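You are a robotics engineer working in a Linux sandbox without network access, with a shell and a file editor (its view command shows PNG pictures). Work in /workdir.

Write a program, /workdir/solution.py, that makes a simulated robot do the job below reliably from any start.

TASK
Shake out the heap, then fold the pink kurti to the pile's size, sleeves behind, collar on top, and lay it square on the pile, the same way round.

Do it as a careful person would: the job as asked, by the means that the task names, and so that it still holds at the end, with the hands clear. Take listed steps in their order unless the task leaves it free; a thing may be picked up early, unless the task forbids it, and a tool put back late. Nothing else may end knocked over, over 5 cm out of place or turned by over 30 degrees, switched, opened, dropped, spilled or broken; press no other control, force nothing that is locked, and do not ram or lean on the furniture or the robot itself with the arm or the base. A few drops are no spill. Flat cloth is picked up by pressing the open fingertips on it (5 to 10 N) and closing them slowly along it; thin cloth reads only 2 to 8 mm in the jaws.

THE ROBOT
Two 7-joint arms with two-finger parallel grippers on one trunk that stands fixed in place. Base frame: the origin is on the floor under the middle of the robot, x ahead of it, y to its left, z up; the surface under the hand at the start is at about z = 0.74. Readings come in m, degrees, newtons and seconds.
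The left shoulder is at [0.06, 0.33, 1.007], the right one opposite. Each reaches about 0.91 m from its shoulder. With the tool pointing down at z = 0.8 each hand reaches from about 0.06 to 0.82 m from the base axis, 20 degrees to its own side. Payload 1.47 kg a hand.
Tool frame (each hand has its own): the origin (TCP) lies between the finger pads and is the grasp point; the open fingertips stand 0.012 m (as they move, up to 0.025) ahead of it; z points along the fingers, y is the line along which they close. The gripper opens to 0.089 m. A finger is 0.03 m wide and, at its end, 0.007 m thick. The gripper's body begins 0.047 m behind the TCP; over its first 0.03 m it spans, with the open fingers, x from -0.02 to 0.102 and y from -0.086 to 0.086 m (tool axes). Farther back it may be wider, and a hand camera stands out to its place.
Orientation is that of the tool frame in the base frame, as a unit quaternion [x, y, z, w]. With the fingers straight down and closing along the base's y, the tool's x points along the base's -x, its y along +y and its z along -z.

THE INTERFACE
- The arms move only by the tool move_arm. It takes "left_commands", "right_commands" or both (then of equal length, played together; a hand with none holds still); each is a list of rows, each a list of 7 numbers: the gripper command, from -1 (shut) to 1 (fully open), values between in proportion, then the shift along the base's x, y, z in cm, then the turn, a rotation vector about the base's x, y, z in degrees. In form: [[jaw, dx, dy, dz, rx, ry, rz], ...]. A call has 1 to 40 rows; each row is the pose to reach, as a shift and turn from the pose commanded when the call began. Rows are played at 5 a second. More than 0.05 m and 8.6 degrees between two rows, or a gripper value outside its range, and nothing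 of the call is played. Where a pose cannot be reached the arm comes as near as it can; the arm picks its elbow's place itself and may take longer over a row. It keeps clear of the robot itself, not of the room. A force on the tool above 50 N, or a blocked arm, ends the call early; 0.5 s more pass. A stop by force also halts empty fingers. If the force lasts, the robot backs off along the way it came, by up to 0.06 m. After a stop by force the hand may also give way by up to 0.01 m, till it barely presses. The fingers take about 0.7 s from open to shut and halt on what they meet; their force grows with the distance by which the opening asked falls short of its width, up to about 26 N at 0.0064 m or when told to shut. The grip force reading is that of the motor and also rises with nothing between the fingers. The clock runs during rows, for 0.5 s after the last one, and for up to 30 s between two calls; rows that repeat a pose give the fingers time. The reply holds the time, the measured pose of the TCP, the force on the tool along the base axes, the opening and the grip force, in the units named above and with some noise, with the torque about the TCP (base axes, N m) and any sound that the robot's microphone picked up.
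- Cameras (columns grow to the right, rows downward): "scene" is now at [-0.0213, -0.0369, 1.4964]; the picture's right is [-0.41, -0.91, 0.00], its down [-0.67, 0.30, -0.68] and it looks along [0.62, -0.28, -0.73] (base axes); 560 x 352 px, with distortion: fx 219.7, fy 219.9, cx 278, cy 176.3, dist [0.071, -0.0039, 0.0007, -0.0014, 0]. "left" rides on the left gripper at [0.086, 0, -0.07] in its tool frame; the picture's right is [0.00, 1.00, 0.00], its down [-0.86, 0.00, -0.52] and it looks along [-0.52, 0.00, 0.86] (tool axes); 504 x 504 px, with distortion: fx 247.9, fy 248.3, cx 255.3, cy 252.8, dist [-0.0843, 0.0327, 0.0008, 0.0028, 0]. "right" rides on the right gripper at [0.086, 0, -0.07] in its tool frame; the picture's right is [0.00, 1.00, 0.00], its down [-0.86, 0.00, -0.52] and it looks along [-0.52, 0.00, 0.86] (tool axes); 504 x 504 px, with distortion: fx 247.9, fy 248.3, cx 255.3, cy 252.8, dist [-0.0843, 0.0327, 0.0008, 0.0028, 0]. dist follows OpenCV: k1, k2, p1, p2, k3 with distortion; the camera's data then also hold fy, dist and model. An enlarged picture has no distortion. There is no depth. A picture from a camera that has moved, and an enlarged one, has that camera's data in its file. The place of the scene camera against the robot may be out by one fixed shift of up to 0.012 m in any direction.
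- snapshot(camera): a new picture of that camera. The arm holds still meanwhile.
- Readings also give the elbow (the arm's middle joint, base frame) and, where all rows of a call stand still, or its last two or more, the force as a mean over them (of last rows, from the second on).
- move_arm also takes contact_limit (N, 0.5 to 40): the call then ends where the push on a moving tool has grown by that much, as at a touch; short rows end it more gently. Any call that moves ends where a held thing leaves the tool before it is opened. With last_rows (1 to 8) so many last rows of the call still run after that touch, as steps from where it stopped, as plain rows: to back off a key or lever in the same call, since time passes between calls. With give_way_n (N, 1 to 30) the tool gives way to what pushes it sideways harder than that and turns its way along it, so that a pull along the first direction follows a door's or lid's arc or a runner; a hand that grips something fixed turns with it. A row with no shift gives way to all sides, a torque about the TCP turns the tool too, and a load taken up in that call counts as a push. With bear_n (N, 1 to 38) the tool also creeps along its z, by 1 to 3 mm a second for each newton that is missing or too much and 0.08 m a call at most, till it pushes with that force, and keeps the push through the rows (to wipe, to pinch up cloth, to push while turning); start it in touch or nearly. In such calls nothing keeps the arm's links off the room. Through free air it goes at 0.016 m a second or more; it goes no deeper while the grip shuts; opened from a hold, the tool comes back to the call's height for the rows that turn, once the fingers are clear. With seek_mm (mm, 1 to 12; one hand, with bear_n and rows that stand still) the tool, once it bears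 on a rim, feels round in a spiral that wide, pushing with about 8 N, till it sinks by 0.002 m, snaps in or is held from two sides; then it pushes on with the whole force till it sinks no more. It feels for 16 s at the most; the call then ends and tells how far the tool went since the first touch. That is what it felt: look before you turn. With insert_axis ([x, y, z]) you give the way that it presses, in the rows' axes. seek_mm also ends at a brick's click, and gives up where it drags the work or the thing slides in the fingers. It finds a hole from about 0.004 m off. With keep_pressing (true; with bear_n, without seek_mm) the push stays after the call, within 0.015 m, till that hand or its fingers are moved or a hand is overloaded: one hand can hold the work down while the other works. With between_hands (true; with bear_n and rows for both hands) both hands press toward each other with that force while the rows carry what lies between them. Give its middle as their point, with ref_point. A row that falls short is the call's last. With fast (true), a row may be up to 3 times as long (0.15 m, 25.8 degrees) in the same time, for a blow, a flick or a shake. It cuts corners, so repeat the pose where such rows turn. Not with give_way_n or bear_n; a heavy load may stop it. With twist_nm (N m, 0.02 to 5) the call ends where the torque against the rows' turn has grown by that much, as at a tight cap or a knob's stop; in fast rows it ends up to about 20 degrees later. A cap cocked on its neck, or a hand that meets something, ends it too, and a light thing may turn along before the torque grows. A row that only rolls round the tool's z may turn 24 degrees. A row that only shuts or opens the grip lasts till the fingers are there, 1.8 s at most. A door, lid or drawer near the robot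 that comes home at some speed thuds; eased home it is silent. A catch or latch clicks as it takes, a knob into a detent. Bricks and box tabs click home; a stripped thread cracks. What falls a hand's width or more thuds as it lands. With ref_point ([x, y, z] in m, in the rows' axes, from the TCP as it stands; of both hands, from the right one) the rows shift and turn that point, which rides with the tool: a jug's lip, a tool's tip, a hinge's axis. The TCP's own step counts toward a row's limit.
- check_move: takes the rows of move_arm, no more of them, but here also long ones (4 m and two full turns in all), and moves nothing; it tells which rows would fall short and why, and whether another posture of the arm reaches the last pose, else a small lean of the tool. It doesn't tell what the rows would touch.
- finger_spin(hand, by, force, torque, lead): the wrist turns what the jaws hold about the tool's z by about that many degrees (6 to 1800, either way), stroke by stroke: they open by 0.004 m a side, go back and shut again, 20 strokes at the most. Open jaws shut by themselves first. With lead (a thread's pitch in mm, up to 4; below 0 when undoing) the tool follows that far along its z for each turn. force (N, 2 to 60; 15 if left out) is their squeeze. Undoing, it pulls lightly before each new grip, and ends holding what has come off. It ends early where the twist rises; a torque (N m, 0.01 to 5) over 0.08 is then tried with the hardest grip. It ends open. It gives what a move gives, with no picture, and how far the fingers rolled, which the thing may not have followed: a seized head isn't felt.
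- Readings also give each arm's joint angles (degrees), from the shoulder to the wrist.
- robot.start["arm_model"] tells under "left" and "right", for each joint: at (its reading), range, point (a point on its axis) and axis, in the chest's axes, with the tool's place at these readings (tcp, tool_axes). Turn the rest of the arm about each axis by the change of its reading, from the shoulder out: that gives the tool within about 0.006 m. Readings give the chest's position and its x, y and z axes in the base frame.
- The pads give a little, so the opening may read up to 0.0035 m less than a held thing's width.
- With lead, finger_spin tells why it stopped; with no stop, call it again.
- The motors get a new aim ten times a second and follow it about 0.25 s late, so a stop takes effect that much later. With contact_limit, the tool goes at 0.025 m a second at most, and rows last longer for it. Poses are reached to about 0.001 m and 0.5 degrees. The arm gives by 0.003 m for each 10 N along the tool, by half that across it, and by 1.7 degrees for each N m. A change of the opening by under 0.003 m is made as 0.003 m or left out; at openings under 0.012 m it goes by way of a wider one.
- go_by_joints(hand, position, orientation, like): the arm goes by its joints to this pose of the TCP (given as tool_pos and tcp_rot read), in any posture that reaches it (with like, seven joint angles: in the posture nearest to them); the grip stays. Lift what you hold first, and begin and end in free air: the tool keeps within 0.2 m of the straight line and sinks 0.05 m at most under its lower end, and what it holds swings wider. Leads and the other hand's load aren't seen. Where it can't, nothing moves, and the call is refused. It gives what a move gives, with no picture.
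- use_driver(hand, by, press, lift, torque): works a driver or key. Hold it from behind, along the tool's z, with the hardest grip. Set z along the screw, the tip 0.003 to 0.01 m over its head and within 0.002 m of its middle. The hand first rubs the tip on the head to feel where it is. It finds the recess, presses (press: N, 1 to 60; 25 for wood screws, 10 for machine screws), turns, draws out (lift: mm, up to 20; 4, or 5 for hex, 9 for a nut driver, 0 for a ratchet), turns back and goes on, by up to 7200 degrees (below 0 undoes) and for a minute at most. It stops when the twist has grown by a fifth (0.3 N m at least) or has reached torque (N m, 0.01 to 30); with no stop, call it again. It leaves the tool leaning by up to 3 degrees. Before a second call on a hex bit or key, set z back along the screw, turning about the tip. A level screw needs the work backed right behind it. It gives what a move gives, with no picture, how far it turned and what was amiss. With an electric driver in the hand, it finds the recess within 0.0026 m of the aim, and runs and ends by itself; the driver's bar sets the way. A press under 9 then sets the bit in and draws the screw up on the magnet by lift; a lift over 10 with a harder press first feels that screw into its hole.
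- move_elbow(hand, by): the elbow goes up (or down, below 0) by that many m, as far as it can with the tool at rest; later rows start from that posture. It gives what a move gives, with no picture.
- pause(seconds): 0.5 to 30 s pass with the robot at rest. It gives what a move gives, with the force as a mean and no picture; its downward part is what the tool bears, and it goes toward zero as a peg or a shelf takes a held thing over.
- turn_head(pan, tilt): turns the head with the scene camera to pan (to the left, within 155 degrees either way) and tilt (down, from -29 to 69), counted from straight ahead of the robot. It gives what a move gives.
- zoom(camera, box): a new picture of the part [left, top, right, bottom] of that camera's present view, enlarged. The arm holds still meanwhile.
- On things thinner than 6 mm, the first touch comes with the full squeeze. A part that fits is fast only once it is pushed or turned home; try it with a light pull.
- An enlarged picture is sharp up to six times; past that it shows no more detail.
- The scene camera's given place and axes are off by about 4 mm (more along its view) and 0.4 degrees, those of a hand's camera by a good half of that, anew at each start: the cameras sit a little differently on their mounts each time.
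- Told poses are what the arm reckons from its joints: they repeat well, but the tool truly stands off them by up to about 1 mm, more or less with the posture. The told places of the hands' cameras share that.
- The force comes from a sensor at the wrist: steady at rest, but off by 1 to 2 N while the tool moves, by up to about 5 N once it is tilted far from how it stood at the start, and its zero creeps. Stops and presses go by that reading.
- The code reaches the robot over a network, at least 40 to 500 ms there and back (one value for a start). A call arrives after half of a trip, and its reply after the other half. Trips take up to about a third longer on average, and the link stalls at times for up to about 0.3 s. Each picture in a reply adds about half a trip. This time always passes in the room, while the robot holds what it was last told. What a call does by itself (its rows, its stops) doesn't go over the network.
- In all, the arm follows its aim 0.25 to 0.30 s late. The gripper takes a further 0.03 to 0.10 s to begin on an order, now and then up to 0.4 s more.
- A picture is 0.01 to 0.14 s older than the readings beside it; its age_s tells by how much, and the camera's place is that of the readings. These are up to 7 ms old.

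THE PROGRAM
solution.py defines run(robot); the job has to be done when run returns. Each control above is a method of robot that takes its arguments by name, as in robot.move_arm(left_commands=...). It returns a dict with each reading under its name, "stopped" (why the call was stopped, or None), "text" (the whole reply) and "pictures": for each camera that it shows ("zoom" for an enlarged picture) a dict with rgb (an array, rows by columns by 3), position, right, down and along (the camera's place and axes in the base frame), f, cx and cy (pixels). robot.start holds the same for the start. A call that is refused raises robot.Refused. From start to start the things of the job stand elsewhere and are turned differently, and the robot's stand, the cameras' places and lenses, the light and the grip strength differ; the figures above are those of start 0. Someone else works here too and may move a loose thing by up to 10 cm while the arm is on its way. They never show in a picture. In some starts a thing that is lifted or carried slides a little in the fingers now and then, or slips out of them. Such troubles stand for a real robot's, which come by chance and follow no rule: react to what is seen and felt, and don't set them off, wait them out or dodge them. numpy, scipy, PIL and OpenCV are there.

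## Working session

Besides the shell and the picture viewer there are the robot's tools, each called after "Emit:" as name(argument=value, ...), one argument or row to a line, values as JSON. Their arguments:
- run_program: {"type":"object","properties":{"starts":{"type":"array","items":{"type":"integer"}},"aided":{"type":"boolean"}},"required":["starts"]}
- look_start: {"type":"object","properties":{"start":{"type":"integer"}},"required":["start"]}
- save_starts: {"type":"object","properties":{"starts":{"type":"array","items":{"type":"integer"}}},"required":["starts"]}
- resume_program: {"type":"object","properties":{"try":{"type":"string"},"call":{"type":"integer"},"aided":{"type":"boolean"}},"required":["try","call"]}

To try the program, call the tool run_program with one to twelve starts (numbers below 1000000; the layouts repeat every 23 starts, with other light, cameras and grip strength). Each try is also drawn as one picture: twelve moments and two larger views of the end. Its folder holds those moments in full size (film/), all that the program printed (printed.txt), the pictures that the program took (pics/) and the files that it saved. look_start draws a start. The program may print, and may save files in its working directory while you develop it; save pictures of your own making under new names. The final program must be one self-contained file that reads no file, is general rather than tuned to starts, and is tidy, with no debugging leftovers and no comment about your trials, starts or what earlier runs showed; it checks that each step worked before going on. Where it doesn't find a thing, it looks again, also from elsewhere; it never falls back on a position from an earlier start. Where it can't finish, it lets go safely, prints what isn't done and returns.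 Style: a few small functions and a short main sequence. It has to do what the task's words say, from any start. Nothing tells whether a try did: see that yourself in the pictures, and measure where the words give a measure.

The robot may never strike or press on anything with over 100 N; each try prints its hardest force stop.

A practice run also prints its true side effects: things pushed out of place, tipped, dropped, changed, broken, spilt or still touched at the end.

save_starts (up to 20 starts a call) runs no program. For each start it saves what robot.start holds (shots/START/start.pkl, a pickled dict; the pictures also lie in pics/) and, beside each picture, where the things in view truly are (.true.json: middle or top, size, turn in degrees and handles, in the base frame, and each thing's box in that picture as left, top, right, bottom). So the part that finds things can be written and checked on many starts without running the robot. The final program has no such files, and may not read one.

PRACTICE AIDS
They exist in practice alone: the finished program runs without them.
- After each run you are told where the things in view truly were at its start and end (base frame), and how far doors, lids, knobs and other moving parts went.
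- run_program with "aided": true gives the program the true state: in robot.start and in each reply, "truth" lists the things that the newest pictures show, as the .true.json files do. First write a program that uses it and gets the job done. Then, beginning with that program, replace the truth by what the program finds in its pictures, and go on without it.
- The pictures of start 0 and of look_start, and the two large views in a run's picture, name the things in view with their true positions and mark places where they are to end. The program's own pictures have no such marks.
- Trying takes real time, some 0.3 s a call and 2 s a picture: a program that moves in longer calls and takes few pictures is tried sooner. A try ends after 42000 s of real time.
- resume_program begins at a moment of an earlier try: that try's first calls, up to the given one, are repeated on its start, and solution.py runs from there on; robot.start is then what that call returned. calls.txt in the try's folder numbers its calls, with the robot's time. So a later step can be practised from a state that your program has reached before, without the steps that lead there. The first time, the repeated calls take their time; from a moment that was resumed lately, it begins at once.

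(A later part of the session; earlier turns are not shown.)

View /workdir/viz/a.png

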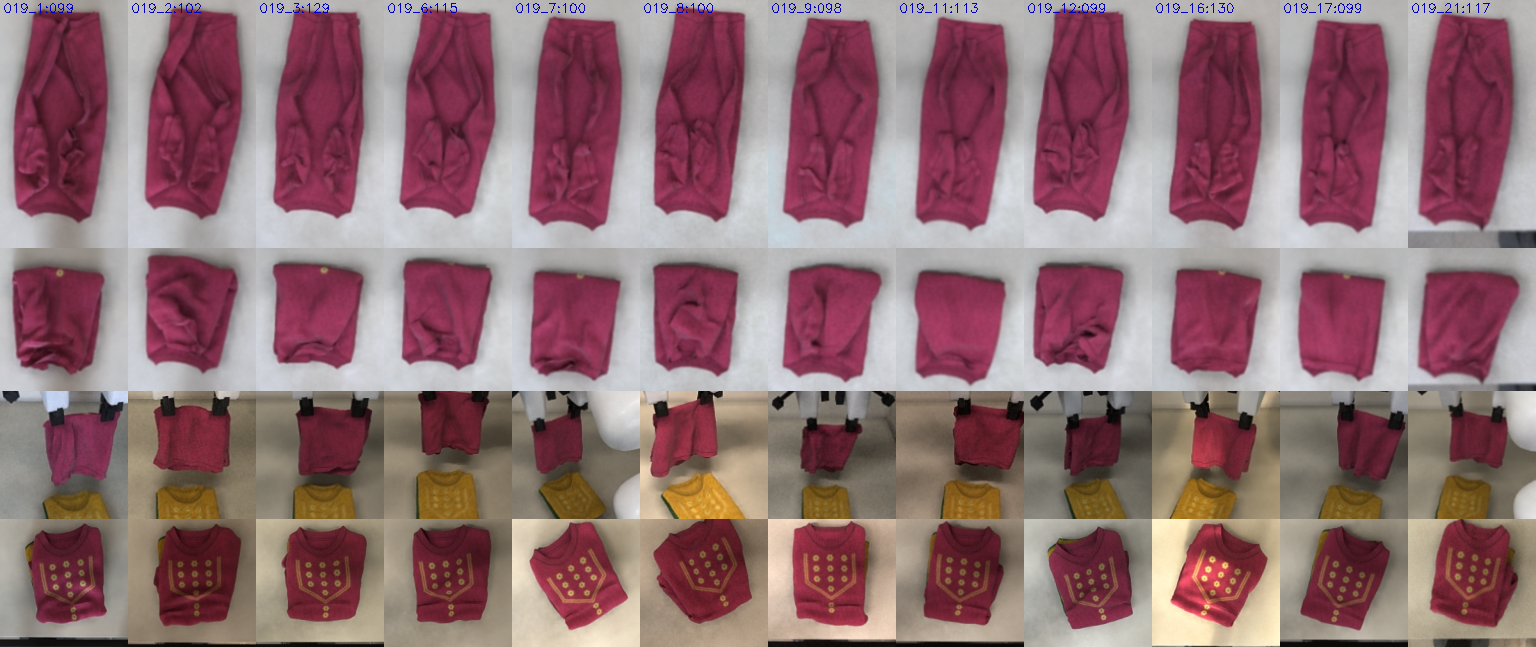

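View /workdir/viz/b.png

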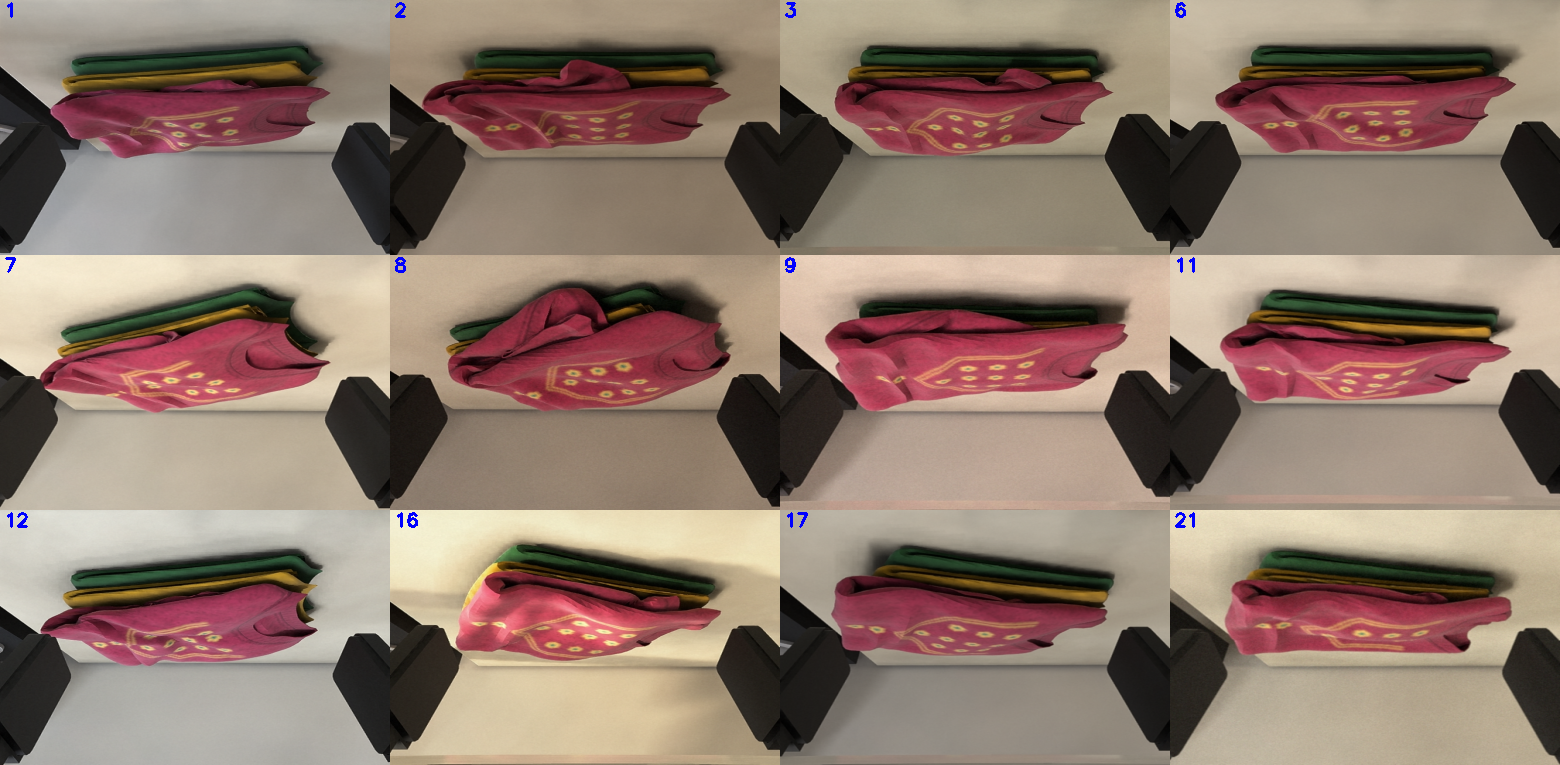

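```bash
cd /workdir/dev/src; wc -l *.py; cat a_head.py b_see.py
```

```text
   50 a_head.py
   41 b2_pile.py
  155 b_see.py
  129 c_move.py
  405 d_act.py
   33 dev.py
   18 e15.py
   18 e16.py
   22 e17.py
   22 e18.py
   20 e19.py
  913 total
"""Shake out the pink kurti, fold it to the size of the pile and lay it on the pile."""
from types import SimpleNamespace

import cv2
import numpy as np
from scipy import ndimage
from scipy.spatial import cKDTree
from scipy.spatial.transform import Rotation

HANDS = ("left", "right")
SIDE = {"left": 1, "right": -1}
OTHER = {"left": "right", "right": "left"}
SHOULDER = {"left": np.array([0.06, 0.33, 1.007]), "right": np.array([0.06, -0.33, 1.007])}
TABLE = 0.74

# Top views cover the table with square cells: rows run along x, columns along y.
CELL = 0.002
CORNER = np.array([0.14, -0.52])
CELLS = CORNER + CELL * np.stack(np.mgrid[:430, :690], -1)

# Half of the kurti's pattern, as (down from the neck, out from the middle), and its edges' names.
HALF = np.array([(0.012, 0), (0.009, 0.03), (0, 0.053), (0.038, 0.133), (0.104, 0.249),
                 (0.19, 0.2), (0.179, 0.159), (0.424, 0.158), (0.424, 0)])
EDGES = ("neck", "neck", "shoulder", "sleeve", "sleeve", "sleeve", "side", "hem")
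LENGTH = HALF[-1, 0]


class Mishap(Exception):
    """A step did not work."""


def heading(vector):
    return np.degrees(np.arctan2(vector[1], vector[0]))


def towards(angle):
    return np.array([np.cos(np.radians(angle)), np.sin(np.radians(angle))])


def turned(angle):
    """Rows: the direction of the angle, and the direction to the left of it."""
    return np.array([towards(angle), towards(angle + 90)])


def wrap(angle, period=360):
    return (angle + period / 2) % period - period / 2


def norm(vector):
    return np.linalg.norm(vector, axis=-1)


# ---------------------------------------------------------------- seeing

def top_view(picture, height):
    """A hand camera's picture on a level plane: which cells are seen, pink, yellow or green."""
    axes = np.array([picture[k] for k in ("right", "down", "along")])
    rays = (np.dstack([CELLS, np.full(CELLS.shape[:2], height)]) - picture["position"]) @ axes.T
    x, y = np.clip(np.moveaxis(rays[..., :2] / np.maximum(rays[..., 2:], 1e-3), -1, 0), -2, 2)
    k1, k2, p1, p2, k3 = picture["dist"]
    r2 = x * x + y * y
    bulge = 1 + k1 * r2 + k2 * r2 ** 2 + k3 * r2 ** 3
    col = picture["cx"] + picture["f"] * (x * bulge + 2 * p1 * x * y + p2 * (r2 + 2 * x * x))
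    row = picture["cy"] + picture["fy"] * (y * bulge + 2 * p2 * x * y + p1 * (r2 + 2 * y * y))
    image = np.asarray(picture["rgb"], np.float32)
    above_fingers = 0.57 * image.shape[0]
    seen = (r2 < 3) & (col > 1) & (col < image.shape[1] - 2) & (row > 1) & (row < above_fingers)
    rgb = cv2.remap(image, col.astype(np.float32), row.astype(np.float32), cv2.INTER_LINEAR)
    rgb = cv2.GaussianBlur(rgb, (0, 0), 0.6) + 4
    darkest = rgb[seen].min(1)
    rgb /= np.median(rgb[seen][darkest > 0.7 * np.percentile(darkest, 90)], axis=0)
    red, blue = np.log(rgb[..., 0] / rgb[..., 1]), np.log(rgb[..., 2] / rgb[..., 1])
    pink = seen & (red > 0.72) & (blue > 0.1)
    pink = seen & (red > 0.42) & (blue > 0) & grow(ndimage.binary_opening(pink), 0.004)
    return SimpleNamespace(seen=seen, pink=pink, light=rgb.mean(2), rgb=rgb,
                           yellow=seen & (red > -0.05) & (blue < -0.45),
                           green=seen & (red < -0.3) & (blue < -0.15),
                           warm=seen & (red > 0.1) & (blue < -0.1) & (rgb[..., 0] > 0.45))


def grow(mask, by):
    return cv2.distanceTransform((~mask).astype(np.uint8), cv2.DIST_L2, 5) <= by / CELL


def biggest(mask):
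    labels, count = ndimage.label(mask)
    return labels == 1 + np.argmax(np.bincount(labels.ravel())[1:]) if count else mask


def area(mask):
    return mask.sum() * CELL ** 2


def sample(image, points):
    cells = (np.asarray(points) - CORNER) / CELL
    return ndimage.map_coordinates(image.astype(np.float32), np.moveaxis(cells, -1, 0), order=1)


def find_cloth(view):
    """The kurti in a top view: its cells, its outline with outward normals, its embroidery."""
    pile = biggest(view.yellow)
    pile = grow(pile, 0.008) if area(pile) > 0.003 else np.zeros_like(pile)
    stitches = view.warm & ~pile & grow(view.pink, 0.008)
    mask = biggest(view.pink | stitches)
    if area(mask & view.pink) < 0.002:
        return None
    mask = ndimage.binary_fill_holes(mask)
    soft = cv2.GaussianBlur(mask.astype(np.float32), (0, 0), 2)
    contours = cv2.findContours(mask.astype(np.uint8), cv2.RETR_EXTERNAL, cv2.CHAIN_APPROX_NONE)[0]
    outline = CORNER + CELL * max(contours, key=len)[::2, 0, ::-1]
    normals = -np.stack([sample(slope, outline) for slope in np.gradient(soft)], -1)
    normals /= norm(normals)[:, None] + 1e-9
    in_view = sample(view.seen, outline + 0.006 * normals) > 0.9
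    return SimpleNamespace(mask=mask, cells=CELLS[mask], middle=CELLS[mask].mean(0),
                           outline=outline[in_view], normals=normals[in_view], whole=in_view.all(),
                           stitches=CELLS[stitches & ~view.pink & (soft > 0.9)], view=view)


def corners(cloth, radius=0.026):
    """Where the outline comes to a point: the tip, the way into the cloth, and how blunt it is."""
    tree = cKDTree(cloth.cells)
    near = tree.query_ball_point(cloth.outline, radius)
    blunt = np.array([len(cells) for cells in near]) * CELL ** 2 / (np.pi * radius ** 2)
    found = []
    for i in np.argsort(blunt):
        tip = cloth.outline[i]
        if (blunt[i] < 0.42 or not found) and all(norm(tip - c.tip) > 0.04 for c in found):
            inward = cloth.cells[near[i]].mean(0) - tip
            found.append(SimpleNamespace(tip=tip, inward=inward / norm(inward), blunt=blunt[i]))
    return found


def draw_pattern():
    """Points along the pattern's edges, with their outward normals and their edges' names."""
    points, normals, names = [], [], []
    for a, b, name in zip(HALF, HALF[1:], EDGES):
        count = int(norm(b - a) / 0.005)
        for side in (1, -1):
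            points += [(a + (b - a) * (k + 0.5) / count) * (1, side) for k in range(count)]
            normals += [towards(heading(b - a) + 90) * (1, side)] * count
            names += [name] * count
    shape = np.vstack([HALF, HALF[-2:0:-1] * (1, -1)]).astype(np.float32)
    grid = np.mgrid[0:LENGTH:0.008, -0.248:0.25:0.008].reshape(2, -1).T
    inside = grid[[cv2.pointPolygonTest(shape, tuple(p), True) > 0.006 for p in grid]]
    return SimpleNamespace(points=np.array(points), normals=np.array(normals),
                           names=np.array(names), inside=inside)


PATTERN = draw_pattern()


def rough_fits(cloth, weights, keep=16):
    """Places (neck, angle) of the pattern for which much of the outline votes."""
    found = []
    for angle in range(0, 360, 8):
        axes = turned(angle)
        i, j = np.nonzero((PATTERN.normals @ axes @ cloth.normals.T > 0.94) & (weights > 0)[:, None])
        necks = cloth.outline[j] - PATTERN.points[i] @ axes - cloth.middle
        votes = np.histogram2d(*necks.T, bins=120, range=[(-0.48, 0.48)] * 2, weights=weights[i])[0]
        votes = ndimage.gaussian_filter(votes, 0.9)
        peaks = np.argwhere((votes == ndimage.maximum_filter(votes, 7)) & (votes > 0.6 * votes.max()))
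        found += [(votes[tuple(p)], cloth.middle - 0.476 + 0.008 * p, angle) for p in peaks]
    kept = []
    for _, neck, angle in sorted(found, key=lambda f: -f[0]):
        if len(kept) < keep and all(norm(neck - n) > 0.06 or abs(wrap(angle - a)) > 20 for n, a in kept):
            kept.append((neck, angle))
    return kept


def refine_fit(cloth, weights, neck, angle):
    """Slide the pattern on to the outline. Tells also how well each of its points lies there."""
    tree = cKDTree(np.hstack([cloth.outline, 0.018 * cloth.normals]))
    for reach in (0.02, 0.016, 0.013, 0.011, 0.01, 0.01, 0.01, 0.01):
        arms, normals = PATTERN.points @ turned(angle), PATTERN.normals @ turned(angle)
        apart, nearest = tree.query(np.hstack([neck + arms, 0.018 * normals]))
        met = np.exp(-0.5 * (apart / reach) ** 2)
        rows = np.c_[normals, arms[:, 0] * normals[:, 1] - arms[:, 1] * normals[:, 0]]
        gaps = ((cloth.outline[nearest] - neck - arms) * normals).sum(1)
        weighted = rows.T * met * weights
        step = np.linalg.solve(weighted @ rows + np.diag([0.5, 0.5, 0.01]), weighted @ gaps)
        neck, angle = neck + step[:2], angle + np.degrees(step[2])
    return SimpleNamespace(neck=neck, angle=wrap(angle), met=met,
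                           place=lambda points: neck + np.asarray(points) @ turned(angle),
                           own=lambda points: (points - neck) @ turned(angle).T)


def fit_pattern(cloth, end):
    """The best place of the pattern's collar end or hem end on a cloth that may be partly folded."""
    down = PATTERN.points[:, 0]
    if end == "collar":
        weights = np.select([down < 0.04, down < 0.192, down < 0.3], [2.0, 1.0, 0.5], 0.15)
        inside = PATTERN.inside[(PATTERN.inside[:, 0] < 0.2) & (abs(PATTERN.inside[:, 1]) < 0.13)]
    else:
        weights = np.select([down > 0.42, down > 0.28, down > 0.192], [1.0, 1.0, 0.5], 0.0)
        inside = PATTERN.inside[PATTERN.inside[:, 0] > 0.28]
    fits = [refine_fit(cloth, weights, *rough) for rough in rough_fits(cloth, weights)]
    for fit in fits:
        stitches = fit.own(cloth.stitches)
        on_chest = (abs(stitches[:, 0] - 0.155) < 0.1) & (abs(stitches[:, 1]) < 0.075)
        fit.face_up = on_chest.sum() > 30
        fit.filled = sample(cloth.mask, fit.place(inside)).mean()
        fit.score = fit.met @ weights / weights.sum() - (1 - fit.filled)
        if end == "collar":
            fit.score += 0.3 * (on_chest.sum() - (~on_chest).sum()) / max(len(stitches), 400)
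    return max(fits, key=lambda fit: fit.score)
```

```bash
cd /workdir/dev/src; cat b2_pile.py c_move.py dev.py e19.py; cat ../build.sh
```

```text
def flat_fit(cloth):
    """The pattern's place if the kurti lies flat and face down with its collar near, else None."""
    rough = fit_pattern(cloth, "collar")
    fit = refine_fit(cloth, np.where(PATTERN.names == "sleeve", 0.1, 1.0), rough.neck, rough.angle)
    body = PATTERN.inside[abs(PATTERN.inside[:, 1]) < 0.15]
    edges = [fit.met[PATTERN.names == name].mean() for name in ("neck", "shoulder", "side", "hem")]
    out = fit.own(cloth.cells)[:, 1]
    say("FLAT", round(fit.angle), np.array(edges), "body %.3f" % sample(cloth.mask, fit.place(body)).mean(), "out %.3f %.3f" % (out.min(), out.max()), "st", len(cloth.stitches))  #DEV
    flat = (sample(cloth.mask, fit.place(body)).mean() > 0.96 and min(edges) > 0.55
            and min(-out.min(), out.max()) > 0.176)
    return fit if flat and not rough.face_up and abs(fit.angle) < 30 else None


def extent(points):
    """Rows: the least and the greatest coordinates, leaving out a few stray points."""
    return np.percentile(points, [0.03, 99.97], axis=0)


def measure_pile(pictures):
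    """The pile's top garment from two pictures: its level, middle, collar's heading and size."""
    views = [top_view(picture, TABLE) for picture in pictures]
    masks = [ndimage.binary_fill_holes(biggest(view.yellow)) for view in views]
    if any(area(mask) < 0.02 or (grow(mask, 0.004) & ~view.seen).any() for mask, view in zip(masks, views)):
        return None
    eyes = [np.array(picture["position"]) for picture in pictures]
    rays = [np.append(CELLS[mask].mean(0), TABLE) - eye for mask, eye in zip(masks, eyes)]
    share = np.linalg.lstsq(np.c_[rays[0], -rays[1]], eyes[1] - eyes[0], rcond=None)[0]
    cells = np.vstack([eye[:2] + s * (CELLS[mask] - eye[:2]) for mask, eye, s in zip(masks, eyes, share)])
    size = lambda angle: np.ptp(extent(cells @ turned(angle).T), axis=0)
    angle = max(min(range(90), key=lambda a: size(a).prod()) + np.array([0, 90]), key=lambda a: size(a)[0])
    middle = extent(cells @ turned(angle).T).mean(0) @ turned(angle)
    along = (cells - middle) @ towards(angle)
    rim = size(angle)[0] / 2 - 0.012
    if (along > rim).sum() > (along < -rim).sum():  # the collar end has a notch and sloping corners
        angle += 180
    say("ENDS", (along > rim).sum(), (along < -rim).sum())  #DEV
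    return SimpleNamespace(level=(eyes[0] + share[0] * rays[0])[2], middle=middle, angle=wrap(angle),
                           length=size(angle)[0], width=size(angle)[1],
                           own=lambda points: (points - middle) @ turned(angle).T)


# ---------------------------------------------------------------- moving
# A pose is an array: the fingertips' middle (3), the heading of the hand's camera side (1),
# the fingers' lean toward x and y in degrees (2), and the gap between the fingers (1).

def pose(spot, z, camera=0.0, lean=(0.0, 0.0), gap=0.0):
    return np.array([*spot, z, camera, *lean, gap], float)


def tool_turn(p):
    return (Rotation.from_rotvec([p[5], -p[4], 0], degrees=True)
            * Rotation.from_euler("xz", [180, p[3]], degrees=True))


def tips_ahead(gap):
    """How far the fingertips stand ahead of the tool's centre point; they swing on an arc."""
    return np.sqrt(0.055 ** 2 - (gap / 2 - 0.009) ** 2) - 0.03


def tool_centre(p):
    return p[:3] - tool_turn(p).apply([0, 0, tips_ahead(p[6])])


def overreach(hand, p):
    """1 where the wrist would be too far out or at the shelf, -1 where too near, else 0."""
    fingers = tool_turn(p).apply([0, 0, 1.0])
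    wrist = p[:3] - 0.27 * fingers
    out = wrist - SHOULDER[hand]
    span = np.hypot(out @ fingers, norm(np.cross(out, fingers)) - 0.076)
    at_shelf = wrist[0] > np.interp(wrist[2], [1.14, 1.26], [0.8, 0.55])
    return 1 if span > 0.615 or at_shelf else -1 if span < 0.16 else 0


def within_reach(hand, p):
    """The same pose, leant away from or toward the shoulder as far as the arm needs."""
    p = p.copy()
    for _ in range(40):
        wrong = overreach(hand, p)
        if not wrong:
            break
        p[4:6] += 2 * wrong * towards(heading(p[:3] - SHOULDER[hand]))
    return p


class Arms:
    """Moves both arms through poses and keeps the latest readings."""

    def __init__(self, robot):
        self.robot = robot
        self.poses = {hand: pose((0, 0), 0, -180, gap=0.089) for hand in HANDS}
        self.take(robot.start)

    def take(self, reply):
        """Go on from where a reply finds the hands."""
        self.reading = reply
        for hand, old in self.poses.items():
            turn = Rotation.from_quat(reply[hand + "_tcp_rot"])
            fingers = turn.apply([0, 0, 1.0])
            lean = np.degrees(np.arccos(np.clip(-fingers[2], -1, 1))) * towards(heading(fingers))
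            upright = Rotation.from_rotvec([-lean[1], lean[0], 0], degrees=True) * turn
            camera = old[3] + wrap(heading(upright.apply([1.0, 0, 0])) - old[3])
            tips = np.array(reply[hand + "_tool_pos"]) + fingers * tips_ahead(old[6])
            self.poses[hand] = pose(tips[:2], tips[2], camera, lean, old[6])

    def here(self, hand, by=(0, 0, 0), gap=None):
        p = self.poses[hand].copy()
        p[:3] += by
        p[6] = p[6] if gap is None else gap
        return p

    def rows_to(self, start, goals, step, turn, rows):
        """Poses for each hand, in step with each other, from the start to the goals."""
        shares = np.linspace(0, 1, 17)
        ways = {h: np.array([p] + [within_reach(h, p + s * (goals.get(h, p) - p)) for s in shares[1:]])
                for h, p in start.items()}
        efforts = [np.maximum(norm(d[:, :3]) / step, (norm(d[:, 3:6]) + 0.1 * norm(d[:, 4:6])) / turn)
                   for d in (np.diff(way, axis=0) for way in ways.values())]
        effort = np.r_[0, np.cumsum(np.max(efforts, axis=0) + 1e-3)]
        marks = np.linspace(0, effort[-1], max(rows, int(effort[-1]) + 1) + 1)[1:]
        return {h: list(np.array([np.interp(marks, effort, part) for part in way.T]).T)
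                for h, way in ways.items()}

    def go(self, *legs, step=0.04, rows=1, **options):
        """Move through legs, each a dict of poses by hand, at most `step` metres to a row."""
        fast = step > 0.045
        paths = {hand: [self.poses[hand]] for hand in HANDS if any(hand in leg for leg in legs)}
        for leg in legs:
            ends = {hand: path[-1] for hand, path in paths.items()}
            for hand, more in self.rows_to(ends, leg, step, 22 if fast else 7.5, rows).items():
                paths[hand] += more
        for first in range(1, max(map(len, paths.values())), 40):
            self.play({h: path[first:first + 40] for h, path in paths.items()}, fast=fast, **options)

    def play(self, paths, **options):
        for hand, path in paths.items():
            now = self.poses[hand]
            options[hand + "_commands"] = [
                [2 * p[6] / 0.089 - 1, *100 * (tool_centre(p) - tool_centre(now)),
                 *(tool_turn(p) * tool_turn(now).inv()).as_rotvec(degrees=True)] for p in path]
        reply = self.robot.move_arm(**options)
        self.poses.update({hand: path[-1] for hand, path in paths.items()})
        self.reading = reply; note(self, options)  #DEV
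        self.take(reply)
        astray = any(norm(self.poses[hand][:3] - path[-1][:3]) > 0.025 for hand, path in paths.items())
        feeling = "bear_n" in options or "contact_limit" in options
        if (reply["stopped"] or astray) and not feeling:
            raise Mishap(reply["stopped"] or "an arm fell short")

    def go_by_joints(self, hand, p, like):
        goal = dict(hand=hand, position=list(tool_centre(p)), orientation=list(tool_turn(p).as_quat()), like=like)
        try:
            self.take(self.robot.go_by_joints(**goal))
        except self.robot.Refused:  # no way from here: try from the goal itself
            say("NOTE refused")  #DEV
            self.go({hand: p}, step=0.1)
            self.take(self.robot.go_by_joints(**goal))
        note(self)  #DEV

    def holds(self, hand):
        return self.poses[hand][6] < 0.012 and self.reading[hand + "_opening"] > 0.0008

    def picture(self, hand):
        reply = self.robot.snapshot(camera=hand)
        tshow(reply)  #DEV
        return reply["pictures"][hand]

    def look(self, hand, height=TABLE + 0.004):
        return top_view(self.picture(hand), height)


import os, time, sys, traceback
LOG=open('log.txt','w',buffering=1); T0=time.time(); TRUTH={}; X={}
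np.set_printoptions(precision=3,suppress=True,linewidth=200,legacy='1.25')
def say(*a): print(*a,file=LOG)
def note(A,options={}):
    r=A.reading; f=sys._getframe(); names=[]
    while f and f.f_code.co_name!='run':
        if f.f_code.co_name not in('note','play','go'): names.append(f.f_code.co_name)
        f=f.f_back
    n=max([len(v) for k,v in options.items() if k.endswith('commands')]+[0])
    say(f"[{'<'.join(names)}] t={r['t']} real={time.time()-T0:.0f} rows={n} {'bear' if 'bear_n' in options else ''} stop={r['stopped']}")
    for h in HANDS:
        if h+'_commands' in options or not options:
            say('   ',h[0],A.poses[h],'err',(1000*(r[h+'_tool_pos']-tool_centre(A.poses[h]))).round().astype(int),'F',r[h+'_contact_force'],'w',r[h+'_opening'],r[h+'_grip_force'],'q',[round(a) for a in r[h+'_joint angles']],'el',np.round(r[h+'_elbow'],2))
    for l in r['text'].split('\n'):
        if not l.startswith(('t:','left_','right_','chest','head','left joints','right joints')): say('   !!',l)
def tshow(r):
    for t in r.get('truth',[]):
        TRUTH[t['name']]=t
        if t['name']=='pink kurti': say('   truth',{a:t.get(a) for a in ('own_corners','neck','lies_open','top_z','centre')})
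def variant(tag):
    os.makedirs('/tmp/var',exist_ok=True)
    for i in range(1000):
        try: os.mkdir(f'/tmp/var/{tag}_{i}'); say('variant',i,os.getcwd()); return i
        except FileExistsError: pass
def side_view(A,pile):
    A.go({'left':pose(pile.middle+(0,0.2),0.9,90,(0,-25),0.089)},step=0.12)
    c=A.robot.snapshot(camera='left')['pictures']['left']; d=np.append(pile.middle,0.8)-c['position']; z=d@c['along']
    u,v=c['cx']+c['f']*(d@c['right'])/z,c['cy']+c['f']*(d@c['down'])/z
    try: A.robot.zoom(camera='left',box=[int(u-130),int(max(v-80,0)),int(u+130),int(v+90)])
    except Exception as e: say('zoom',e)


def run(robot):
    v=variant('e19'); arms=Arms(robot); tshow(robot.start); robot.turn_head(pan=0,tilt=50)
    X.update(inset=0.012,back=0.04,touch=0.02,order=['hem sleeve','sleeve hem'][v//2%2],arc=1,sgap=[0.04,0.03][v%2],
             wider=0.005,taper=0.018,hem=[(0.02,0.05,9),(0.02,0.05,16),(0.03,0.05,6)][v%3],bite=[(0.014,0.05),(0.01,0.04)][(v+v//4)%2],end=0.003,high=0.04,tol=0.035,tmax=230); say('X',X)
    lays=[]
    for attempt in range(12):
        try:
            cloth,fit=shake_out(arms,recover(arms) if attempt else None,lays)
            pile=find_pile(arms)
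            cloth=fold_hem(arms,fold_sides(arms,cloth,fit,pile),fit,pile)
            pile=find_pile(arms)
            stack(arms,cloth,fit,pile)
            check_stack(arms,pile)
            say('NOTE DONE'); return
        except (Mishap,robot.Refused) as e:
            say('MISHAP',e); lays+=['mishap']*bool(lays)
            if arms.reading['t']>X['tmax']: return
        except Exception: say('CRASH',traceback.format_exc()); return
#!/bin/bash
# build.sh part... : development build
cd /workdir/dev/src; cat a_head.py b_see.py b2_pile.py c_move.py dev.py "$@" > /workdir/solution.py; cd /tmp; python3 -c "import sys; sys.dont_write_bytecode=True; sys.path.insert(0,'/workdir'); import solution"
```

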